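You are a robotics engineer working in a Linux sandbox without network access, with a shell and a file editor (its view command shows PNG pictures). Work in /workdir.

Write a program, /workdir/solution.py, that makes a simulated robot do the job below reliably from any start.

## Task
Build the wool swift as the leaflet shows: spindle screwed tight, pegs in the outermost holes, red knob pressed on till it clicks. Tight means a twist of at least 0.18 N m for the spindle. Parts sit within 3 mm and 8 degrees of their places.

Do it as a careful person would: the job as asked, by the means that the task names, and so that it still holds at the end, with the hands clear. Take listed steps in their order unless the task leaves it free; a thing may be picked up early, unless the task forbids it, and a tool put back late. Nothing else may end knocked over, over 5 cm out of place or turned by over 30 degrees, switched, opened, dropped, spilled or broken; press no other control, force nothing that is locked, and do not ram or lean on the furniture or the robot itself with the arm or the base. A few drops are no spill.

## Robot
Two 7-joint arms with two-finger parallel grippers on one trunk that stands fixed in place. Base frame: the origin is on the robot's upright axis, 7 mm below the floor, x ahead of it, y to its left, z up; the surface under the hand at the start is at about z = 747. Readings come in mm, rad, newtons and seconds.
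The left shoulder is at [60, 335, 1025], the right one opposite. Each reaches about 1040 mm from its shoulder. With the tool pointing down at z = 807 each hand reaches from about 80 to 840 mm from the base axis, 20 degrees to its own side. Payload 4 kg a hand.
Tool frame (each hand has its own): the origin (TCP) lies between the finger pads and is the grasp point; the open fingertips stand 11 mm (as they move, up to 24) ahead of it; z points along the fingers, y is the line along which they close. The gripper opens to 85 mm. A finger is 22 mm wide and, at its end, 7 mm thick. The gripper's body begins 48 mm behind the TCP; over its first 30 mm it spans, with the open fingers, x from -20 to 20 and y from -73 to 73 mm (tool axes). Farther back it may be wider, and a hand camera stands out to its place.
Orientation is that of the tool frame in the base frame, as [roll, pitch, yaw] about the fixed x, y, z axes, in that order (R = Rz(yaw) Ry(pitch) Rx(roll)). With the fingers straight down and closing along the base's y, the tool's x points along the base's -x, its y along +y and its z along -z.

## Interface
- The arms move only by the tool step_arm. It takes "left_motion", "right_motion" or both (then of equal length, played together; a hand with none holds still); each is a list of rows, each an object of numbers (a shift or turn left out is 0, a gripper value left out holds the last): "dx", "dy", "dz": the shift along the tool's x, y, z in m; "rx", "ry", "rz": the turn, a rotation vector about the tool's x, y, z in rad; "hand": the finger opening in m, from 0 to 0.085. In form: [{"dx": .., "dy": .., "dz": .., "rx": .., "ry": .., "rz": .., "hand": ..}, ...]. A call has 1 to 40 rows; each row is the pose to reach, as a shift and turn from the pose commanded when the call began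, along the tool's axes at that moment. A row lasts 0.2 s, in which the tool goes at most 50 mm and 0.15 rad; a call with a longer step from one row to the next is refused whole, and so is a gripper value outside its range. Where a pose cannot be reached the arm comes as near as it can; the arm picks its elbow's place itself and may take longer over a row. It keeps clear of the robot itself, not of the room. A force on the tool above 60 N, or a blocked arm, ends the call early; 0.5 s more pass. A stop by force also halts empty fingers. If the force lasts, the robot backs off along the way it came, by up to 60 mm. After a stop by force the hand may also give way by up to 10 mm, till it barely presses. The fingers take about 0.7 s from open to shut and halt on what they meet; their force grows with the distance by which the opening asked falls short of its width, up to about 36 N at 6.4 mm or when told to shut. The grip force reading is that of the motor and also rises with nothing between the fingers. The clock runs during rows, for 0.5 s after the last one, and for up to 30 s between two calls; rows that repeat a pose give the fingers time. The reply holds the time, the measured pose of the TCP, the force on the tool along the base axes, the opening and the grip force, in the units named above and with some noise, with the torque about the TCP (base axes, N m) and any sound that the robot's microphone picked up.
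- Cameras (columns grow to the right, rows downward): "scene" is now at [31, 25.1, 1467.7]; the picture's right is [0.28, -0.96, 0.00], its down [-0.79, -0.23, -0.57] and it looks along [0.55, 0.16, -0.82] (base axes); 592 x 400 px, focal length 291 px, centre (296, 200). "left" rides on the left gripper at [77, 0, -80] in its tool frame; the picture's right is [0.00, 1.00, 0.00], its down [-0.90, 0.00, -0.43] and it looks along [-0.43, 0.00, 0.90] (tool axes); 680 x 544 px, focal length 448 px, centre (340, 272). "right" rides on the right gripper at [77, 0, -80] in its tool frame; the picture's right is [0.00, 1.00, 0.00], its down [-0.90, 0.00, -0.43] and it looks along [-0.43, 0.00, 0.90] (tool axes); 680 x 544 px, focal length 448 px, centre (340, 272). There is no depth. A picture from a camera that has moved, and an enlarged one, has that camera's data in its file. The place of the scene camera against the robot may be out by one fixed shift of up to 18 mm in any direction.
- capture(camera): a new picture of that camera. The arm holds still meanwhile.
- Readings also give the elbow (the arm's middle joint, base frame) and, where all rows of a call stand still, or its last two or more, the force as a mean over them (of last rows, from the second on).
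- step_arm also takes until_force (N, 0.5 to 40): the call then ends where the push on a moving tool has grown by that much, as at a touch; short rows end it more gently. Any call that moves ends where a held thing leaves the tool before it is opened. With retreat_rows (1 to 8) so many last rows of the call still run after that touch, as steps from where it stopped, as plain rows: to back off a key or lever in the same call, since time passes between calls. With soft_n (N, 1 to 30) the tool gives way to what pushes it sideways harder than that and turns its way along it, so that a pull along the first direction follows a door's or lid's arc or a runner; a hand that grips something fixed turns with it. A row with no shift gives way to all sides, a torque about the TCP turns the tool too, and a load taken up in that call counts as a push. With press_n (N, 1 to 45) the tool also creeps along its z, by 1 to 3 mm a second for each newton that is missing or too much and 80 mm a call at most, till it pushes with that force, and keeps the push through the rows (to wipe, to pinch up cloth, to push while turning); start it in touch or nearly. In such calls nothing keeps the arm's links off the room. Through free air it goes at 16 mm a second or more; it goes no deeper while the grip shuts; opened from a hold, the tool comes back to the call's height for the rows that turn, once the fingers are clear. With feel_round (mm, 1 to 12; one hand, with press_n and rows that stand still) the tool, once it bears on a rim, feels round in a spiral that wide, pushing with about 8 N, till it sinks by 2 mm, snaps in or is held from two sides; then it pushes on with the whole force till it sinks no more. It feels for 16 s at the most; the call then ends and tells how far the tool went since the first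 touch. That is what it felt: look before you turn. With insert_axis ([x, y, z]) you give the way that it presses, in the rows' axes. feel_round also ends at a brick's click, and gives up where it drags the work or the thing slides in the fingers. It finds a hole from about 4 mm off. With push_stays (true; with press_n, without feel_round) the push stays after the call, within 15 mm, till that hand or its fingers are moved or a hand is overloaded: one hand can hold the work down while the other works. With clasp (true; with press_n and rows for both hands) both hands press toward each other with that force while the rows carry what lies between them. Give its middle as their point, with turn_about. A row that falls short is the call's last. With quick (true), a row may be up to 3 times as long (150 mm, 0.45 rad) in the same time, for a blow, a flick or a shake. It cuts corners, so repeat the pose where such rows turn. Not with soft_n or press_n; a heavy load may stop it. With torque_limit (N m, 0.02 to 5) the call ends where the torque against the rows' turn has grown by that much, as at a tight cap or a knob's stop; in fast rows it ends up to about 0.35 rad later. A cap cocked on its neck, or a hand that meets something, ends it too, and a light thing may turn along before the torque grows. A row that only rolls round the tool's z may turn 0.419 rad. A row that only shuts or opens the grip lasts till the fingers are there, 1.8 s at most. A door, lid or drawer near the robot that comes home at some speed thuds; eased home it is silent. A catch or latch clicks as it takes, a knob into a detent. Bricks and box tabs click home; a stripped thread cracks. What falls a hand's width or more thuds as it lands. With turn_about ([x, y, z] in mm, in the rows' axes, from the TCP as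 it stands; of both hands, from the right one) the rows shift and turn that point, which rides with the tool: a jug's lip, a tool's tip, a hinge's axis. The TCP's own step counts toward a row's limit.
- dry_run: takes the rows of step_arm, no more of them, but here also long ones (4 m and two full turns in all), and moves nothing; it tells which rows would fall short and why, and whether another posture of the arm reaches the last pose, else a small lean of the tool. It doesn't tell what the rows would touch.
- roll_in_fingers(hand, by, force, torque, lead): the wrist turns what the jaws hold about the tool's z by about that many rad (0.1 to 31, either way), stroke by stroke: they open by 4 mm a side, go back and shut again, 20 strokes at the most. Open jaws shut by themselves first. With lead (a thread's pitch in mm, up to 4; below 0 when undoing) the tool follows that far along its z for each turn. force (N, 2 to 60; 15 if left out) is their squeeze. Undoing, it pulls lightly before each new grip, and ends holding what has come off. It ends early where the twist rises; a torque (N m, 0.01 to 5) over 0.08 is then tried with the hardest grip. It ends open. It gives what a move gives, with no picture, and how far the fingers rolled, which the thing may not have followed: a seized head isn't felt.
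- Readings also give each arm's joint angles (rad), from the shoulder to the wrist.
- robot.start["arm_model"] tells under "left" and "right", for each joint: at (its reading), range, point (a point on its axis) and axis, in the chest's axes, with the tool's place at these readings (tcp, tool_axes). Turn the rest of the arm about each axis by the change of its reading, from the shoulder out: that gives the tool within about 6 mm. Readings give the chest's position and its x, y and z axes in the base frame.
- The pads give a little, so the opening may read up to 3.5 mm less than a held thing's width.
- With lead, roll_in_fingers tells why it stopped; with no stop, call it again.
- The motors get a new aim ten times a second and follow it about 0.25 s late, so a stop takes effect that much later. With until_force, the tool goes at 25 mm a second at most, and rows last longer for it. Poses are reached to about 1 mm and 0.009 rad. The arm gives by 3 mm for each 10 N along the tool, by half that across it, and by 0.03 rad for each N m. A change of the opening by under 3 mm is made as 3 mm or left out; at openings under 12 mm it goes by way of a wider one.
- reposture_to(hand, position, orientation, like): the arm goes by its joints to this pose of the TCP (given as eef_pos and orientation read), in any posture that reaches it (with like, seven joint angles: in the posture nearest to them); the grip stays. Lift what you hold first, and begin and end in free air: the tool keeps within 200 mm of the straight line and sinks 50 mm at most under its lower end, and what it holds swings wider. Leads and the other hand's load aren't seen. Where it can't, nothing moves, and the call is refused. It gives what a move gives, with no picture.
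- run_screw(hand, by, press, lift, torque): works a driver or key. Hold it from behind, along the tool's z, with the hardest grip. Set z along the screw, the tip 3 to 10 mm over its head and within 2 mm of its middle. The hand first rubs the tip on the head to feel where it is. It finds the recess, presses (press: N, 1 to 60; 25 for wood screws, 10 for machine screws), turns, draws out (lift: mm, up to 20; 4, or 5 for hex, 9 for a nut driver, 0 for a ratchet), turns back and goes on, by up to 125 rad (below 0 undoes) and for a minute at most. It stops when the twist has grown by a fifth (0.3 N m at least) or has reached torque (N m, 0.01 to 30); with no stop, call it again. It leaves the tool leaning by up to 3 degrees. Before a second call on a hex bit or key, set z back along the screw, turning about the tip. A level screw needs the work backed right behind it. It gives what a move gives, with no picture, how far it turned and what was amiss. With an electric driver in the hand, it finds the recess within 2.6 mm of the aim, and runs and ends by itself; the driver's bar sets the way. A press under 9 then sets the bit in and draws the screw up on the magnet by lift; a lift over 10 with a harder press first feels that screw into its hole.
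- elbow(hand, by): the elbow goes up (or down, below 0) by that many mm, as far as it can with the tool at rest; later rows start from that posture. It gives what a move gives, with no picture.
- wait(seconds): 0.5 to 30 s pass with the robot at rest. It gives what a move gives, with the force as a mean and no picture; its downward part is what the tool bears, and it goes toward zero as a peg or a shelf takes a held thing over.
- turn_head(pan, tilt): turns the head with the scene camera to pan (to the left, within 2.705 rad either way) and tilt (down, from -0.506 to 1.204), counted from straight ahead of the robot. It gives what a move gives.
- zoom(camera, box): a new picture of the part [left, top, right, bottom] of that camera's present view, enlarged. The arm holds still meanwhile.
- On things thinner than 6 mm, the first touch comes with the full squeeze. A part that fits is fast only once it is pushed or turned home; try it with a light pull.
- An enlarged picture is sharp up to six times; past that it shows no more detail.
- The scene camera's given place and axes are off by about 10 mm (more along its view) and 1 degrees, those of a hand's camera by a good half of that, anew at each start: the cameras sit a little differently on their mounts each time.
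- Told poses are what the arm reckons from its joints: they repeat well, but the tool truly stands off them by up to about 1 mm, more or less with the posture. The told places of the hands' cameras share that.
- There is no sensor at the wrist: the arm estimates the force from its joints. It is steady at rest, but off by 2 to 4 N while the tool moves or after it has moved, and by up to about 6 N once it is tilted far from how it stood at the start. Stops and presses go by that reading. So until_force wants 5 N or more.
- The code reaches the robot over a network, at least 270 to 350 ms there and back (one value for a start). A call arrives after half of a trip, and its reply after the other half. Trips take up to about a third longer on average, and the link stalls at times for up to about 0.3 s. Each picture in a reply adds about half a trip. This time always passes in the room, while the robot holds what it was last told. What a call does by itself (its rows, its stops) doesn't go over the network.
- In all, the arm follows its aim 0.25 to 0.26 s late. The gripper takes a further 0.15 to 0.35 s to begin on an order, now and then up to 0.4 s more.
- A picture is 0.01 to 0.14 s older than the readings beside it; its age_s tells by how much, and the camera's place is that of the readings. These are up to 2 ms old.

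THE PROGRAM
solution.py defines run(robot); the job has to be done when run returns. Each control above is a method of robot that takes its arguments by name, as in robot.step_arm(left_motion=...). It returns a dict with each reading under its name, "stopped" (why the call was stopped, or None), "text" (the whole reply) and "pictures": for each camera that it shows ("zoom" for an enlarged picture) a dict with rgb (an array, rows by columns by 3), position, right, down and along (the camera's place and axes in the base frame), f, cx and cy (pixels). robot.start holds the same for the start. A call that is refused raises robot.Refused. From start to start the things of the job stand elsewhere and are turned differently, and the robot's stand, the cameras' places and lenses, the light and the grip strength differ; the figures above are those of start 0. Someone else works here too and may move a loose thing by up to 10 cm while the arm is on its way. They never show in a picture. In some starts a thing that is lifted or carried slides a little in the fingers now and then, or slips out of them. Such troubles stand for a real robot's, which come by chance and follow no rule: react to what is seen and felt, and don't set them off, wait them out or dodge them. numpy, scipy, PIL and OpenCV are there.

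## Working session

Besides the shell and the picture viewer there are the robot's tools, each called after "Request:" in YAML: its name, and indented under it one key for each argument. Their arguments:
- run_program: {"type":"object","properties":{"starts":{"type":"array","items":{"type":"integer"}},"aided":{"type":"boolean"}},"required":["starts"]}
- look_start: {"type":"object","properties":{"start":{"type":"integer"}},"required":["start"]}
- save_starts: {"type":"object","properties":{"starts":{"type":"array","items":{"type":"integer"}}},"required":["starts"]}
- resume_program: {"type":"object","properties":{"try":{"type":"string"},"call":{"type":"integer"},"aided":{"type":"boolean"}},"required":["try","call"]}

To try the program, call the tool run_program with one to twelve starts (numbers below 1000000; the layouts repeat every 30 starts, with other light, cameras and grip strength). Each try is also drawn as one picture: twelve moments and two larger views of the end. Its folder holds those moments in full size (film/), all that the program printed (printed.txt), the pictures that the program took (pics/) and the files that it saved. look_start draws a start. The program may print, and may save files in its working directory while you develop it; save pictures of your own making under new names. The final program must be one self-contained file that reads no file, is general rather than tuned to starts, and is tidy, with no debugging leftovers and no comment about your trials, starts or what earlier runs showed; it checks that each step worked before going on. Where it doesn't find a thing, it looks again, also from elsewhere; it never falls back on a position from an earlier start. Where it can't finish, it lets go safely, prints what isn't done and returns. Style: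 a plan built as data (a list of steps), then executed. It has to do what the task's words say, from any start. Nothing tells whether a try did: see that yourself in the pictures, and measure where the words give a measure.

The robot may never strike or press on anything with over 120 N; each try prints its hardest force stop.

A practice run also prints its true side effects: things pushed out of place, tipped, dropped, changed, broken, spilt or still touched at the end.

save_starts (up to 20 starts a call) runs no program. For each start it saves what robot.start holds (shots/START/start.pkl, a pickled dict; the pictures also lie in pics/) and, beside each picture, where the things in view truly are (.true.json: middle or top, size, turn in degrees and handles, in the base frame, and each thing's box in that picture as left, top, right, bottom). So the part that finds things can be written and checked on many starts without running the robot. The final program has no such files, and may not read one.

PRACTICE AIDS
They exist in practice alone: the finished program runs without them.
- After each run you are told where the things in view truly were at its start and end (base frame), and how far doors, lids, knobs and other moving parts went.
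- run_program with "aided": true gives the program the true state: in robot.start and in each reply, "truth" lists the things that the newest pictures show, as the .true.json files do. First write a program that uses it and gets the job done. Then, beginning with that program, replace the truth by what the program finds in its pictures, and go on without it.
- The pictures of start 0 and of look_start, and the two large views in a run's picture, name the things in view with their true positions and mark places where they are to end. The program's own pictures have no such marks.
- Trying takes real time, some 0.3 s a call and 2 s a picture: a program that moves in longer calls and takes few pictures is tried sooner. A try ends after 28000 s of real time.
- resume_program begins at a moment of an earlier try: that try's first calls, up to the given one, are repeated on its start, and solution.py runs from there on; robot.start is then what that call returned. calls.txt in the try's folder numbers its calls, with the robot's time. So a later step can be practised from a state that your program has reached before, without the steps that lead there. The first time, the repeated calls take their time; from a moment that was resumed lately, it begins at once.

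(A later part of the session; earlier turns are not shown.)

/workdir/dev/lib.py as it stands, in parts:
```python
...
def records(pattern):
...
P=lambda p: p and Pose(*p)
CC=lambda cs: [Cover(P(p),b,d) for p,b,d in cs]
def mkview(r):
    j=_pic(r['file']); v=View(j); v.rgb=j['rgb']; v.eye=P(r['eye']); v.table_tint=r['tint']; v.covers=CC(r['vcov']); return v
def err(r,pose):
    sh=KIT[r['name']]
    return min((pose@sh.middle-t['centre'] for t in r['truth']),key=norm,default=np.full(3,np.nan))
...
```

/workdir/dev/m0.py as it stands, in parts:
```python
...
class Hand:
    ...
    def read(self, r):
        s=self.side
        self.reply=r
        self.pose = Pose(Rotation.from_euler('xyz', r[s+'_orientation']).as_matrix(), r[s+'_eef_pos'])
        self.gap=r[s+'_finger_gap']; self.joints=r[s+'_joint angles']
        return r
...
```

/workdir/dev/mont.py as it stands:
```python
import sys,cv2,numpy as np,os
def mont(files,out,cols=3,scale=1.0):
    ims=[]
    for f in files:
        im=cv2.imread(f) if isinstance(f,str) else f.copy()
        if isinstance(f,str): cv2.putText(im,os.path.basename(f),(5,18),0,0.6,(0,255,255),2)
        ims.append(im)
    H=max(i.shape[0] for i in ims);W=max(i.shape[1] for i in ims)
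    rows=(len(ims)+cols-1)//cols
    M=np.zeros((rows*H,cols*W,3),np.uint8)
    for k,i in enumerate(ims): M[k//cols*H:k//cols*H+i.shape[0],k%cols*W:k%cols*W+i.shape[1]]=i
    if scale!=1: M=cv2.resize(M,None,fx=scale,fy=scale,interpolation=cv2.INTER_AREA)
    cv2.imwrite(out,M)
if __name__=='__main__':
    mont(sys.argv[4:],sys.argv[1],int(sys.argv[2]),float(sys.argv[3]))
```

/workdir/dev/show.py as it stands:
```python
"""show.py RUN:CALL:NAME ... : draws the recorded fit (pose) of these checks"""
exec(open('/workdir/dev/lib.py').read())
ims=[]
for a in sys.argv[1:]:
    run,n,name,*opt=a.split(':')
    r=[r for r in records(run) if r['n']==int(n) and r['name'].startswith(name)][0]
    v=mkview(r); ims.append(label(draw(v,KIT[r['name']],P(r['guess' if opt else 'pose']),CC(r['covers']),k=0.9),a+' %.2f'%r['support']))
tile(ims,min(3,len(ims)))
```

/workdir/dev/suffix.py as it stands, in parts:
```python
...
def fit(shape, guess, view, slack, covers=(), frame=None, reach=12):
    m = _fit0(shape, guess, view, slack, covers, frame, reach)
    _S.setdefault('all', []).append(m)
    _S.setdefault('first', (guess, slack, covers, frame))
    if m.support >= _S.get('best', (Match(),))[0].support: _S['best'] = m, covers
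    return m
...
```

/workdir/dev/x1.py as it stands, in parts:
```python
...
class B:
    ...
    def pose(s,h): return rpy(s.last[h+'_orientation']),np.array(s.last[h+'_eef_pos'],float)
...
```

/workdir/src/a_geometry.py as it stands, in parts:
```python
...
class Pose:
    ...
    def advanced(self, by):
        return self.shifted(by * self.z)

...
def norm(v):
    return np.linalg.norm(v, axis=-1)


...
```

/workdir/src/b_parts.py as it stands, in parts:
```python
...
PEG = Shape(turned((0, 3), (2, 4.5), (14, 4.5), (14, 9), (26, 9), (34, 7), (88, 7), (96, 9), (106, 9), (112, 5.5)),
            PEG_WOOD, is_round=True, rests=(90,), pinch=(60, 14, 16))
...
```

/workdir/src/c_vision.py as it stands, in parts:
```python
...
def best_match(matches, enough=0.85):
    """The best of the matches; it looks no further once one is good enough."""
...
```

```bash
cd /workdir && export OMP_NUM_THREADS=1 OPENBLAS_NUM_THREADS=1 && cat > tmp/h.py <<'E'
exec(open('/workdir/dev/lib.py').read())
R=[r for r in records('0[34][0-9]*') if r['held'] and r['name'].startswith('peg') and r['truth'] and r['run']>='037']
R=[r for r in R if abs((err(r,P(r['guess']))@P(r['tool']).R)[1])<3]
print(len(R))
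for sl in [(3,.9,1.2,.4,.4,.2),(3,.9,.6,1,.6,.5),(3,.9,2.4,1,.6,.5)]:
    E=[];print(sl)
    for r in R:
        g=P(r['guess']); v=mkview(r); f=P(r['frame']); T=P(r['tool']).R
        m=best_match(fit(PEG,g.advanced(s),[v],sl,CC(r['covers']),f) for s in (0,6,-6,12,-12))
        t=min(r['truth'],key=lambda t:norm(g@PEG.middle-t['centre']))
        e=err(r,m.pose)@T; e0=err(r,P(r['pose']))@T
        tip=(m.pose.p-P(r['pose']).p)@T
        E.append([*e,m.support,*e0])
        if m.support<0.8 or abs(e[0])>1.6 or abs(e[2])>3 or abs(e0[0])>1.6 or abs(tip[:2]).max()>1: print(r['run'],r['n'],'sup %.2f old %.2f'%(m.support,r['support']),e,e0,'tip diff',tip,'tilt %.1f'%m.pose.tilt,t['tilt'])
    E=np.array(E); print(E.mean(0),E.std(0))
E
python tmp/h.py
```

```text
125
(3, 0.9, 1.2, 0.4, 0.4, 0.2)
037_start16 515 sup 0.99 old 0.99 [ 1.71  0.52 -0.99] [ 1.72  0.54 -1.13] tip diff [-0.07 -0.01  0.13] tilt 1.4 1
037_start19 591 sup 0.97 old 0.98 [ 2.59  0.71 -2.66] [ 2.59  0.68 -3.01] tip diff [-0.16  0.02  0.35] tilt 0.7 1
037_start19 630 sup 0.97 old 0.98 [ 2.54  0.73 -3.08] [ 2.51  0.7  -3.84] tip diff [-0.36  0.02  0.77] tilt 0.3 1
037_start19 668 sup 0.97 old 0.98 [ 1.72  1.4  -3.2 ] [ 1.71  1.39 -3.62] tip diff [-0.21  0.01  0.42] tilt 0.1 0
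037_start19 706 sup 0.98 old 0.99 [ 1.78  0.76 -2.92] [ 1.78  0.73 -3.34] tip diff [-0.2   0.03  0.42] tilt 0.3 1
038_start2 411 sup 0.18 old 0.86 [  0.37   1.37 -24.36] [0.35 0.06 5.71] tip diff [  2.21   1.41 -30.02] tilt 0.2 1
038_start2 548 sup 0.17 old 0.49 [ -4.24   0.36 -36.43] [  1.96  -0.14 -11.56] tip diff [ -7.26   0.42 -24.86] tilt 0.3 3
038_start27 546 sup 0.68 old 0.92 [-2.64  0.21 -0.48] [-3.12  0.07  4.19] tip diff [ 2.19  0.1  -4.65] tilt 0.4 4
038_start27 743 sup 0.76 old 0.76 [-0.35  0.25 -0.96] [-0.03  0.28 -1.34] tip diff [-0.22 -0.03  0.67] tilt 89.8 90
038_start27 814 sup 0.78 old 0.84 [ 0.44  0.11 -0.99] [ 0.45  0.12 -0.95] tip diff [-0.   -0.01  0.33] tilt 78.7 79
038_start7 458 sup 0.98 old 0.94 [ 1.16  0.33 -5.13] [ 1.51  0.33 -7.64] tip diff [-1.6  -0.    2.54] tilt 0.2 0
038_start7 507 sup 0.53 old 0.90 [  3.2    0.04 -13.19] [ 0.99 -0.23 -1.29] tip diff [  5.73   0.45 -11.9 ] tilt 0.1 4
041_start35 416 sup 0.88 old 0.99 [ 2.45 -0.47 -4.32] [ 1.61 -0.47 -2.41] tip diff [ 0.41 -0.03 -1.91] tilt 0.2 0
041_start35 499 sup 0.99 old 0.99 [ 1.98 -0.88 -0.05] [ 1.99 -0.81  0.39] tip diff [ 0.22 -0.05 -0.44] tilt 0.2 1
041_start43 298 sup 0.98 old 0.97 [ 1.69 -0.    0.12] [ 1.68  0.04 -0.85] tip diff [-0.49 -0.04  0.97] tilt 0.3 1
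041_start43 332 sup 0.98 old 0.99 [ 2.05  0.01 -0.43] [ 2.04  0.02 -1.31] tip diff [-0.45  0.    0.88] tilt 0.5 1
041_start43 370 sup 0.95 old 0.95 [ 1.74 -1.01 -0.38] [ 1.74 -0.99 -1.17] tip diff [-0.41 -0.01  0.8 ] tilt 1.6 2
041_start43 408 sup 0.99 old 0.93 [ 1.87 -0.46 -0.96] [ 1.88 -0.29 -0.78] tip diff [ 0.09 -0.14 -0.17] tilt 1.0 1
041_start46 497 sup 0.98 old 0.98 [ 2.11  0.46 -2.05] [ 2.12  0.43 -1.3 ] tip diff [ 0.38  0.02 -0.74] tilt 0.7 1
041_start49 383 sup 0.87 old 0.85 [ 1.45 -0.   -2.93] [ 0.42 -0.05  0.39] tip diff [ 1.37  0.05 -3.32] tilt 0.9 1
041_start49 422 sup 0.82 old 0.80 [-1.58  0.51  5.11] [ 0.41  0.39 -1.33] tip diff [-2.29  0.12  6.43] tilt 0.2 0
043_start60 525 sup 0.77 old 0.92 [0.22 0.45 0.75] [2.92 0.48 0.29] tip diff [ 0.96 -0.    0.58] tilt 0.1 0
043_start61 362 sup 0.93 old 0.83 [-0.05 -0.07  3.28] [ 0.56  0.01 -0.75] tip diff [-0.69 -0.08  4.03] tilt 1.0 0
043_start61 486 sup 0.99 old 0.99 [ 1.91 -0.14 -0.29] [ 1.89 -0.03 -0.67] tip diff [-0.23 -0.09  0.38] tilt 0.1 1
043_start62 428 sup 0.98 old 0.99 [ 1.83  0.03 -0.25] [ 1.85  0.03 -0.64] tip diff [-0.22  0.    0.39] tilt 0.5 0
043_start64 335 sup 0.99 old 0.99 [ 1.83 -0.3  -1.03] [ 1.83 -0.3  -0.9 ] tip diff [ 0.06 -0.   -0.12] tilt 0.2 0
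043_start64 413 sup 0.99 old 0.99 [ 1.59 -0.36 -0.2 ] [ 1.62 -0.36 -0.75] tip diff [-0.31 -0.    0.55] tilt 1.5 1
043_start64 448 sup 1.00 old 0.99 [ 1.63 -0.52 -2.03] [ 1.65 -0.48 -1.7 ] tip diff [ 0.2  -0.03 -0.33] tilt 1.5 2
043_start65 320 sup 0.99 old 0.99 [ 1.7   0.84 -1.65] [ 1.72  0.89 -1.49] tip diff [ 0.08 -0.04 -0.16] tilt 0.7 0
043_start65 358 sup 1.00 old 0.99 [ 1.69 -0.03 -1.94] [ 1.72  0.04 -1.39] tip diff [ 0.28 -0.06 -0.55] tilt 0.8 1
043_start65 408 sup 0.95 old 0.99 [ 1.24  0.36 -3.02] [ 1.28  0.46 -1.81] tip diff [ 0.6  -0.09 -1.2 ] tilt 0.6 1
043_start65 447 sup 0.99 old 0.99 [ 1.67  0.15 -3.55] [ 1.71  0.23 -1.98] tip diff [ 0.78 -0.08 -1.56] tilt 1.5 2
043_start66 411 sup 0.98 old 0.99 [ 1.72  0.03 -0.37] [ 1.73  0.02 -0.65] tip diff [-0.13  0.01  0.27] tilt 0.0 0
043_start68 383 sup 0.98 old 0.98 [ 1.63 -0.22 -1.37] [ 1.65 -0.24 -1.49] tip diff [-0.06  0.01  0.12] tilt 0.2 0
043_start71 318 sup 0.99 old 0.98 [ 2.14  0.43 -1.39] [ 2.17  0.79 -0.15] tip diff [ 0.58 -0.32 -1.23] tilt 0.3 1
043_start71 361 sup 0.98 old 0.99 [ 2.35  0.51 -2.09] [ 2.38  0.51 -1.72] tip diff [ 0.18  0.01 -0.37] tilt 0.4 0
043_start71 410 sup 0.98 old 0.98 [ 3.05  0.66 -2.08] [ 3.07  0.65 -1.12] tip diff [ 0.49  0.01 -0.96] tilt 0.2 0
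043_start71 446 sup 0.95 old 0.99 [ 2.32  0.23 -2.41] [ 2.35  0.22 -1.25] tip diff [ 0.6   0.01 -1.15] tilt 0.2 1
044_start60 394 sup 0.66 old 0.96 [-0.65  0.59  2.61] [2.86 0.64 2.12] tip diff [1.96 0.07 0.77] tilt 0.1 1
044_start60 449 sup 0.83 old 0.98 [ 0.25 -0.08  1.45] [ 3.68 -0.06  1.45] tip diff [ 2.21 -0.02  0.3 ] tilt 0.7 0
044_start60 606 sup 0.75 old 0.64 [-0.41 -0.07  3.93] [ 0.18  0.1  -0.14] tip diff [-0.59 -0.17  4.07] tilt 0.9 1
044_start72 391 sup 0.97 old 1.00 [ 1.64 -0.53 -0.19] [ 1.67 -0.51 -1.82] tip diff [-0.8  -0.01  1.63] tilt 0.1 1
044_start73 317 sup 0.99 old 0.98 [ 0.77 -0.47 -3.44] [ 0.82 -0.55 -2.51] tip diff [ 0.44  0.08 -0.93] tilt 0.5 0
044_start74 335 sup 0.97 old 0.99 [ 2.04 -0.38 -2.23] [ 2.07 -0.32 -0.81] tip diff [ 0.71 -0.06 -1.42] tilt 0.2 0
044_start74 377 sup 0.86 old 0.88 [ 2.26 -0.35 -1.89] [ 2.27 -0.33 -1.63] tip diff [ 0.13 -0.02 -0.27] tilt 0.2 0
044_start74 433 sup 0.88 old 0.89 [ 1.91 -0.1  -1.02] [ 1.91 -0.09  0.4 ] tip diff [ 0.7  -0.02 -1.42] tilt 0.9 1
044_start74 490 sup 0.91 old 0.91 [ 1.73 -0.41 -2.08] [ 1.75 -0.34 -1.41] tip diff [ 0.33 -0.06 -0.67] tilt 0.1 0
[ 0.96  0.05 -1.32  0.94  1.09  0.05 -0.91] [0.99 0.52 4.2  0.12 0.88 0.5  1.67]
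(3, 0.9, 0.6, 1, 0.6, 0.5)
037_start16 515 sup 0.99 old 0.99 [ 1.71  0.53 -1.01] [ 1.72  0.54 -1.13] tip diff [-0.06 -0.01  0.12] tilt 1.4 1
037_start19 591 sup 0.97 old 0.98 [ 2.55  0.7  -2.63] [ 2.59  0.68 -3.01] tip diff [-0.18  0.03  0.38] tilt 0.7 1
037_start19 630 sup 0.97 old 0.98 [ 2.36  0.71 -2.85] [ 2.51  0.7  -3.84] tip diff [-0.47  0.    0.99] tilt 0.3 1
037_start19 668 sup 0.97 old 0.98 [ 1.65  1.4  -3.12] [ 1.71  1.39 -3.62] tip diff [-0.24  0.01  0.5 ] tilt 0.1 0
037_start19 706 sup 0.98 old 0.99 [ 1.72  0.75 -2.85] [ 1.78  0.73 -3.34] tip diff [-0.23  0.03  0.5 ] tilt 0.4 1
038_start2 411 sup 0.17 old 0.86 [  0.48   1.36 -24.14] [0.35 0.06 5.71] tip diff [  2.32   1.55 -29.81] tilt 0.3 1
038_start2 548 sup 0.17 old 0.49 [ -4.04   0.33 -36.63] [  1.96  -0.14 -11.56] tip diff [ -7.08   0.55 -25.06] tilt 0.5 3
038_start27 546 sup 0.70 old 0.92 [-3.08  0.19  0.09] [-3.12  0.07  4.19] tip diff [ 1.84  0.08 -4.08] tilt 0.4 4
038_start27 743 sup 0.75 old 0.76 [-0.34  0.28 -0.97] [-0.03  0.28 -1.34] tip diff [-0.21 -0.04  0.65] tilt 89.8 90
038_start27 814 sup 0.77 old 0.84 [ 0.5   0.17 -1.22] [ 0.45  0.12 -0.95] tip diff [ 0.05 -0.02  0.08] tilt 78.7 79
038_start7 458 sup 0.93 old 0.94 [ 0.26  0.32 -3.97] [ 1.51  0.33 -7.64] tip diff [-2.28 -0.01  3.7 ] tilt 0.3 0
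038_start7 507 sup 0.57 old 0.90 [  3.37  -0.03 -13.41] [ 0.99 -0.23 -1.29] tip diff [  5.83   0.24 -12.11] tilt 0.3 4
038_start7 681 sup 0.79 old 0.82 [-0.46 -0.36 -0.39] [-0.54 -0.36 -0.26] tip diff [ 0.08  0.03 -0.12] tilt 78.6 79
041_start32 381 sup 0.99 old 0.99 [ 0.85 -0.11 -0.3 ] [ 1.29 -0.13 -2.33] tip diff [-1.11  0.03  2.03] tilt 0.4 1
041_start32 465 sup 0.99 old 1.00 [-0.3   0.25  1.72] [ 0.18  0.16 -0.35] tip diff [-1.18  0.08  2.08] tilt 0.3 1
041_start33 399 sup 1.00 old 1.00 [ 1.79 -0.86 -2.81] [ 1.46 -0.82 -1.44] tip diff [ 0.81 -0.05 -1.38] tilt 1.5 2
041_start35 416 sup 0.85 old 0.99 [ 1.39 -0.5  -3.  ] [ 1.61 -0.47 -2.41] tip diff [-0.37 -0.04 -0.59] tilt 0.3 0
041_start35 499 sup 0.99 old 0.99 [ 2.15 -0.86 -0.27] [ 1.99 -0.81  0.39] tip diff [ 0.35 -0.06 -0.66] tilt 0.2 1
041_start38 296 sup 0.99 old 0.99 [ 0.39 -0.1   0.6 ] [ 0.8  -0.08 -1.53] tip diff [-1.09 -0.03  2.13] tilt 0.1 1
041_start43 298 sup 0.98 old 0.97 [1.45 0.02 0.4 ] [ 1.68  0.04 -0.85] tip diff [-0.65 -0.01  1.25] tilt 0.3 1
041_start43 332 sup 0.98 old 0.99 [ 1.84  0.02 -0.18] [ 2.04  0.02 -1.31] tip diff [-0.59  0.    1.13] tilt 0.5 1
041_start43 370 sup 0.97 old 0.95 [ 1.56 -1.01 -0.17] [ 1.74 -0.99 -1.17] tip diff [-0.52 -0.01  1.01] tilt 1.7 2
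041_start43 408 sup 0.99 old 0.93 [ 1.96 -0.43 -1.08] [ 1.88 -0.29 -0.78] tip diff [ 0.16 -0.17 -0.29] tilt 1.1 1
041_start46 497 sup 0.98 old 0.98 [ 2.36  0.45 -2.35] [ 2.12  0.43 -1.3 ] tip diff [ 0.58  0.02 -1.05] tilt 0.8 1
043_start60 525 sup 0.68 old 0.92 [ 0.77  0.66 -2.48] [2.92 0.48 0.29] tip diff [ 1.61  0.21 -2.65] tilt 0.2 0
043_start61 443 sup 0.98 old 0.76 [ 0.71 -0.64  3.45] [ 1.02 -0.54 -0.65] tip diff [-0.56 -0.14  4.1 ] tilt 1.3 1
043_start61 486 sup 0.99 old 0.99 [ 1.78 -0.12 -0.12] [ 1.89 -0.03 -0.67] tip diff [-0.32 -0.11  0.55] tilt 0.1 1
043_start62 428 sup 0.98 old 0.99 [ 1.75  0.03 -0.16] [ 1.85  0.03 -0.64] tip diff [-0.27 -0.    0.48] tilt 0.4 0
043_start64 335 sup 0.99 old 0.99 [ 1.9  -0.29 -1.14] [ 1.83 -0.3  -0.9 ] tip diff [ 0.13 -0.   -0.23] tilt 0.1 0
043_start64 413 sup 0.99 old 0.99 [ 1.48 -0.36 -0.07] [ 1.62 -0.36 -0.75] tip diff [-0.38 -0.01  0.68] tilt 1.5 1
043_start64 448 sup 1.00 old 0.99 [ 1.78 -0.51 -2.21] [ 1.65 -0.48 -1.7 ] tip diff [ 0.3  -0.04 -0.52] tilt 1.5 2
043_start65 320 sup 1.00 old 0.99 [ 1.8   0.85 -1.78] [ 1.72  0.89 -1.49] tip diff [ 0.16 -0.05 -0.29] tilt 0.7 0
043_start65 358 sup 1.00 old 0.99 [ 1.9  -0.02 -2.23] [ 1.72  0.04 -1.39] tip diff [ 0.43 -0.07 -0.84] tilt 0.8 1
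043_start65 408 sup 0.99 old 0.99 [ 1.65  0.36 -3.57] [ 1.28  0.46 -1.81] tip diff [ 0.9  -0.12 -1.76] tilt 0.6 1
043_start65 447 sup 0.98 old 0.99 [ 2.18  0.15 -4.24] [ 1.71  0.23 -1.98] tip diff [ 1.16 -0.1  -2.25] tilt 1.6 2
043_start66 411 sup 0.98 old 0.99 [ 1.68  0.03 -0.33] [ 1.73  0.02 -0.65] tip diff [-0.16  0.01  0.31] tilt 0.0 0
043_start68 383 sup 0.98 old 0.98 [ 1.64 -0.23 -1.39] [ 1.65 -0.24 -1.49] tip diff [-0.05  0.02  0.1 ] tilt 0.2 0
043_start71 318 sup 0.98 old 0.98 [ 2.51  0.51 -1.87] [ 2.17  0.79 -0.15] tip diff [ 0.86 -0.35 -1.72] tilt 0.3 1
043_start71 361 sup 0.98 old 0.99 [ 2.5   0.51 -2.27] [ 2.38  0.51 -1.72] tip diff [ 0.3   0.   -0.55] tilt 0.4 0
043_start71 410 sup 0.98 old 0.98 [ 3.38  0.67 -2.52] [ 3.07  0.65 -1.12] tip diff [ 0.74  0.02 -1.4 ] tilt 0.3 0
043_start71 446 sup 0.98 old 0.99 [ 2.71  0.24 -2.91] [ 2.35  0.22 -1.25] tip diff [ 0.88  0.03 -1.66] tilt 0.1 1
044_start60 394 sup 0.67 old 0.96 [0.03 0.67 1.85] [2.86 0.64 2.12] tip diff [2.5  0.04 0.01] tilt 0.1 1
044_start60 449 sup 0.81 old 0.98 [ 1.07 -0.09  0.47] [ 3.68 -0.06  1.45] tip diff [ 2.83 -0.04 -0.69] tilt 0.9 0
044_start60 606 sup 0.76 old 0.64 [-0.01 -0.06  3.38] [ 0.18  0.1  -0.14] tip diff [-0.28 -0.2   3.53] tilt 1.0 1
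044_start72 391 sup 1.00 old 1.00 [ 1.26 -0.53  0.26] [ 1.67 -0.51 -1.82] tip diff [-1.06 -0.02  2.09] tilt 0.1 1
044_start73 317 sup 0.99 old 0.98 [ 1.1  -0.47 -3.88] [ 0.82 -0.55 -2.51] tip diff [ 0.68  0.1  -1.36] tilt 0.4 0
044_start73 358 sup 0.95 old 0.96 [ 1.49  0.26 -2.84] [ 0.96  0.19 -0.2 ] tip diff [ 1.28  0.09 -2.62] tilt 0.2 1
044_start74 335 sup 0.98 old 0.99 [ 2.48 -0.38 -2.8 ] [ 2.07 -0.32 -0.81] tip diff [ 1.04 -0.07 -1.99] tilt 0.1 0
044_start74 377 sup 0.86 old 0.88 [ 2.38 -0.35 -2.05] [ 2.27 -0.33 -1.63] tip diff [ 0.23 -0.02 -0.42] tilt 0.3 0
044_start74 433 sup 0.87 old 0.89 [ 2.32 -0.13 -1.56] [ 1.91 -0.09  0.4 ] tip diff [ 1.01 -0.03 -1.95] tilt 0.8 1
044_start74 490 sup 0.91 old 0.91 [ 1.95 -0.41 -2.37] [ 1.75 -0.34 -1.41] tip diff [ 0.5  -0.07 -0.96] tilt 0.1 0
[ 0.99  0.05 -1.35  0.94  1.09  0.05 -0.91] [1.   0.52 4.2  0.12 0.88 0.5  1.67]
(3, 0.9, 2.4, 1, 0.6, 0.5)
037_start16 474 sup 0.98 old 0.98 [ 1.65  0.12 -1.19] [ 1.58  0.12 -1.4 ] tip diff [-0.09  0.    0.21] tilt 0.5 1
037_start16 515 sup 0.99 old 0.99 [ 1.69  0.53 -0.98] [ 1.72  0.54 -1.13] tip diff [-0.07 -0.02  0.14] tilt 1.4 1
037_start19 591 sup 0.98 old 0.98 [ 2.64  0.7  -2.77] [ 2.59  0.68 -3.01] tip diff [-0.11  0.03  0.24] tilt 0.7 1
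037_start19 630 sup 0.98 old 0.98 [ 2.75  0.73 -3.47] [ 2.51  0.7  -3.84] tip diff [-0.13  0.04  0.38] tilt 0.3 1
037_start19 668 sup 0.98 old 0.98 [ 1.8   1.4  -3.36] [ 1.71  1.39 -3.62] tip diff [-0.11  0.01  0.26] tilt 0.1 0
037_start19 706 sup 0.98 old 0.99 [ 1.85  0.76 -3.07] [ 1.78  0.73 -3.34] tip diff [-0.11  0.04  0.27] tilt 0.4 1
038_start19 689 sup 0.99 old 0.98 [ 1.86  0.82 -2.34] [ 1.49  0.8  -2.77] tip diff [-0.13  0.01  0.43] tilt 0.6 1
038_start2 411 sup 0.27 old 0.86 [  2.86   0.25 -15.  ] [0.35 0.06 5.71] tip diff [  4.7    0.24 -20.67] tilt 0.1 1
038_start2 548 sup 0.16 old 0.49 [ -4.87   0.29 -36.24] [  1.96  -0.14 -11.56] tip diff [ -7.89   0.51 -24.67] tilt 0.4 3
038_start27 483 sup 0.98 old 0.96 [ 1.84  0.33 -2.56] [ 1.33  0.26 -3.24] tip diff [-0.19  0.09  0.69] tilt 0.8 1
038_start27 546 sup 0.70 old 0.92 [-2.09  0.24 -1.39] [-3.12  0.07  4.19] tip diff [ 2.72  0.14 -5.56] tilt 0.4 4
038_start27 743 sup 0.76 old 0.76 [-1.03  0.18  0.82] [-0.03  0.28 -1.34] tip diff [-0.87 -0.17  2.5 ] tilt 89.7 90
038_start7 458 sup 0.99 old 0.94 [ 2.32  0.33 -7.07] [ 1.51  0.33 -7.64] tip diff [-0.45  0.    0.6 ] tilt 0.2 0
038_start7 507 sup 0.80 old 0.90 [ 1.25 -0.22 -7.62] [ 0.99 -0.23 -1.29] tip diff [ 3.64  0.02 -6.32] tilt 0.3 4
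041_start32 381 sup 0.99 old 0.99 [ 1.81 -0.16 -1.62] [ 1.29 -0.13 -2.33] tip diff [-0.24 -0.03  0.72] tilt 0.4 1
041_start32 420 sup 0.96 old 0.74 [ 1.7   0.38 -0.65] [ 0.89  0.43 -1.6 ] tip diff [ 0.8  -0.06  0.95] tilt 0.4 1
041_start35 416 sup 0.99 old 0.99 [ 1.93 -0.47 -2.17] [ 1.61 -0.47 -2.41] tip diff [-0.2   0.    0.24] tilt 0.3 0
041_start35 499 sup 1.00 old 0.99 [ 1.74 -0.86  0.33] [ 1.99 -0.81  0.39] tip diff [-0.01 -0.06 -0.06] tilt 0.2 1
041_start43 298 sup 0.98 old 0.97 [ 1.99 -0.   -0.44] [ 1.68  0.04 -0.85] tip diff [-0.16 -0.04  0.41] tilt 0.3 1
041_start43 332 sup 0.98 old 0.99 [ 2.32  0.   -0.9 ] [ 2.04  0.02 -1.31] tip diff [-0.16 -0.01  0.41] tilt 0.5 1
041_start43 370 sup 0.95 old 0.95 [ 1.97 -1.02 -0.8 ] [ 1.74 -0.99 -1.17] tip diff [-0.16 -0.02  0.37] tilt 1.6 2
041_start43 408 sup 0.99 old 0.93 [ 1.75 -0.42 -0.77] [ 1.88 -0.29 -0.78] tip diff [-0.03 -0.15  0.01] tilt 1.1 1
041_start46 497 sup 0.98 old 0.98 [ 1.73  0.45 -1.44] [ 2.12  0.43 -1.3 ] tip diff [ 0.01  0.02 -0.13] tilt 0.7 1
041_start49 383 sup 0.86 old 0.85 [ 2.18  0.03 -4.2 ] [ 0.42 -0.05  0.39] tip diff [ 2.1   0.11 -4.59] tilt 0.9 1
041_start49 422 sup 0.83 old 0.80 [  4.39   0.5  -10.08] [ 0.41  0.39 -1.33] tip diff [ 4.07  0.14 -8.75] tilt 0.3 0
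043_start60 525 sup 0.68 old 0.92 [ 1.35  0.66 -3.18] [2.92 0.48 0.29] tip diff [ 2.14  0.21 -3.34] tilt 0.1 0
043_start61 362 sup 0.92 old 0.83 [-0.52 -0.09  4.09] [ 0.56  0.01 -0.75] tip diff [-1.15 -0.15  4.85] tilt 1.0 0
043_start61 401 sup 0.98 old 0.74 [-0.65 -0.53  3.89] [ 0.34 -0.49 -1.08] tip diff [-1.27 -0.05  4.97] tilt 0.4 1
043_start61 486 sup 0.98 old 0.99 [ 0.32 -0.11  3.81] [ 1.89 -0.03 -0.67] tip diff [-1.9  -0.1   4.49] tilt 0.2 1
043_start62 428 sup 0.98 old 0.99 [ 1.94  0.04 -0.43] [ 1.85  0.03 -0.64] tip diff [-0.1   0.    0.21] tilt 0.5 0
043_start64 335 sup 0.99 old 0.99 [ 1.71 -0.29 -0.85] [ 1.83 -0.3  -0.9 ] tip diff [-0.05 -0.    0.05] tilt 0.2 0
043_start64 413 sup 0.99 old 0.99 [ 1.75 -0.36 -0.46] [ 1.62 -0.36 -0.75] tip diff [-0.14 -0.    0.29] tilt 1.5 1
043_start64 448 sup 0.99 old 0.99 [ 1.43 -0.51 -1.71] [ 1.65 -0.48 -1.7 ] tip diff [-0.01 -0.04 -0.01] tilt 1.5 2
043_start65 320 sup 0.99 old 0.99 [ 1.57  0.86 -1.43] [ 1.72  0.89 -1.49] tip diff [-0.04 -0.03  0.06] tilt 0.7 0
043_start65 358 sup 0.99 old 0.99 [ 1.41 -0.   -1.47] [ 1.72  0.04 -1.39] tip diff [-0.   -0.05 -0.08] tilt 0.8 1
043_start65 447 sup 1.00 old 0.99 [ 1.01  0.19 -2.38] [ 1.71  0.23 -1.98] tip diff [ 0.11 -0.05 -0.39] tilt 1.5 2
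043_start66 411 sup 0.98 old 0.99 [ 1.77  0.03 -0.46] [ 1.73  0.02 -0.65] tip diff [-0.08  0.01  0.18] tilt 0.0 0
043_start66 454 sup 0.95 old 0.99 [1.72 0.35 0.02] [ 1.47  0.35 -0.3 ] tip diff [-0.11 -0.01  0.33] tilt 1.4 1
043_start68 383 sup 0.98 old 0.98 [ 1.62 -0.23 -1.35] [ 1.65 -0.24 -1.49] tip diff [-0.07  0.02  0.14] tilt 0.2 0
043_start71 318 sup 0.98 old 0.98 [ 1.61  0.5  -0.52] [ 2.17  0.79 -0.15] tip diff [ 0.05 -0.37 -0.37] tilt 0.4 1
043_start71 361 sup 0.98 old 0.99 [ 2.14  0.51 -1.74] [ 2.38  0.51 -1.72] tip diff [-0.02  0.   -0.02] tilt 0.4 0
043_start71 410 sup 0.98 old 0.98 [ 2.59  0.66 -1.32] [ 3.07  0.65 -1.12] tip diff [ 0.02  0.01 -0.2 ] tilt 0.2 0
043_start71 446 sup 0.98 old 0.99 [ 1.79  0.22 -1.54] [ 2.35  0.22 -1.25] tip diff [ 0.05 -0.01 -0.28] tilt 0.2 1
044_start60 394 sup 0.70 old 0.96 [-0.43  0.65 -0.75] [2.86 0.64 2.12] tip diff [ 2.22 -0.01 -2.59] tilt 0.1 1
044_start60 449 sup 0.77 old 0.98 [-0.95 -0.1   3.33] [ 3.68 -0.06  1.45] tip diff [ 0.99 -0.06  2.18] tilt 0.7 0
044_start60 515 sup 0.79 old 0.82 [-1.15  0.2   4.38] [0.95 0.27 0.34] tip diff [-1.91 -0.09  4.04] tilt 0.6 0
044_start60 606 sup 0.74 old 0.64 [-1.   -0.04  4.77] [ 0.18  0.1  -0.14] tip diff [-1.2  -0.19  4.91] tilt 0.9 1
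044_start72 391 sup 0.99 old 1.00 [ 2.12 -0.52 -1.04] [ 1.67 -0.51 -1.82] tip diff [-0.29 -0.01  0.78] tilt 0.1 1
044_start74 335 sup 1.00 old 0.99 [ 1.41 -0.35 -1.15] [ 2.07 -0.32 -0.81] tip diff [ 0.07 -0.04 -0.34] tilt 0.2 0
044_start74 377 sup 0.88 old 0.88 [ 2.08 -0.35 -1.62] [ 2.27 -0.33 -1.63] tip diff [-0.04 -0.01  0.01] tilt 0.2 0
044_start74 433 sup 0.87 old 0.89 [ 1.29 -0.09 -0.02] [ 1.91 -0.09  0.4 ] tip diff [ 0.09  0.02 -0.42] tilt 0.8 1
044_start74 490 sup 0.91 old 0.91 [ 1.42 -0.38 -1.57] [ 1.75 -0.34 -1.41] tip diff [ 0.01 -0.04 -0.16] tilt 0.1 0
[ 0.95  0.04 -1.19  0.95  1.09  0.05 -0.91] [1.09 0.5  3.86 0.12 0.88 0.5  1.67]
```

```bash
cd /workdir && grep -E "see (base|foot)|TROUBLE|MEASURE foot" runs/044_start60/trace.txt | sed -n 1,40p | sed -e 's/  */ /g' -e 's/\[ /[/g' | cut -c1-170 | awk '$1>=110 && $1<=185'; grep -E "see (base|foot)|TROUBLE|MEASURE foot" runs/044_start73/trace.txt | sed -e 's/  */ /g' -e 's/\[ /[/g' | cut -c1-170 | awk '$1>=100 && $1<=135'
```

```text
115 294 see base FAIL 0.62 [445.2 181.3 743.3] h-0.6 t0.0 d [4.5 1.4 -0. ] [0. 0. -0.2] ERR [5.2 1.3 0.3]
115 294 TROUBLE the foot is not seen in its place
129 320 see base ok 1.00 [440.5 178.9 743.3] h-0.3 t0.0 d [-0.2 -1.1 0.1] [0. 0. 0.] ERR [0.5 -1.1 0.3]
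131 322 see foot ok 1.00 [440.2 178.4 743.3] h-90.5 t0.0 d [-0.4 -1.5 0.1] [0. 0. -0.1] ERR [0.2 -1.6 0.3]
135 331 see base FAIL 0.62 [435.5 178. 743.6] h-0.5 t0.0 d [-4.9 -0.9 0.3] [0. 0. -0.2] ERR [-4.5 -2. 0.6]
135 331 TROUBLE the foot is not seen in its place
141 342 see foot ok 1.00 [440. 178.4 743.3] h-90.5 t0.0 d [-0.2 -0.1 -0. ] [0. 0. 0.] ERR [0. -1.6 0.3]
143 345 see base ok 1.00 [440.2 179. 743.3] h-0.4 t0.0 d [-0.3 0.1 -0. ] [0. 0. -0.] ERR [0.2 -1. 0.3]
157 377 see base FAIL 0.63 [445. 181.6 743.5] h-0.6 t0.0 d [4.9 2.6 0.1] [0. 0. -0.2] ERR [5. 1.6 0.5]
157 377 TROUBLE the foot is not seen in its place
169 402 see base ok 1.00 [440. 179.7 743.3] h-0.4 t0.0 d [-0.2 0.7 -0. ] [0. 0. -0.] ERR [-0. -0.3 0.3]
171 404 see foot ok 0.99 [440. 178.7 743.3] h-90.5 t0.0 d [0. 0.3 0. ] [0. 0. -0.] ERR [0. -1.3 0.3]
184 432 see base ok 0.75 [440. 180.1 743.3] h-0.5 t0.0 d [-0. 0.5 -0. ] [0. 0. -0.1] ERR [-0. 0.1 0.3]
184 432 see foot ok 0.98 [439.9 180.1 743.3] h-90.4 t0.2 d [-0. -0. 0.] [-0.2 -0. 0.1] ERR [-0.1 0.2 0.3]
184 432 MEASURE foot [0. 0.]
105 253 see base FAIL 0.51 [441.7 58.5 736.9] h44.8 t0.0 d [0.6 -2.3 -0.2] [0. 0. -0.1] ERR [-0.3 -1.5 -0.1]
105 253 TROUBLE the foot is not seen in its place
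121 285 see base ok 0.94 [442.6 59.6 737.1] h44.9 t0.0 d [1.4 -1.2 0. ] [0. 0. -0.] ERR [0.6 -0.4 0.1]
124 289 see foot ok 0.99 [442.7 59.9 737.1] h134.9 t0.0 d [1.6 -0.9 0. ] [0. 0. 0.] ERR [0.7 -0.1 0.1]
130 303 see base ok 0.97 [441.1 59.7 737. ] h44.7 t0.0 d [-1.5 0.1 -0.1] [0. 0. -0.2] ERR [-0.9 -0.3 0. ]
130 303 see foot ok 0.79 [441.1 59.7 737.1] h134.9 t0.2 d [0. 0. 0.1] [-0.2 -0.2 -0.1] ERR [-1. -0.2 0.1]
130 303 MEASURE foot [0. 0.1]
```

```bash
cd /workdir && export OMP_NUM_THREADS=1 OPENBLAS_NUM_THREADS=1 && python dev/show.py 044_start60:115:base:g 044_start60:135:base:g 044_start73:105:base:g
```

```text
(no output)
```

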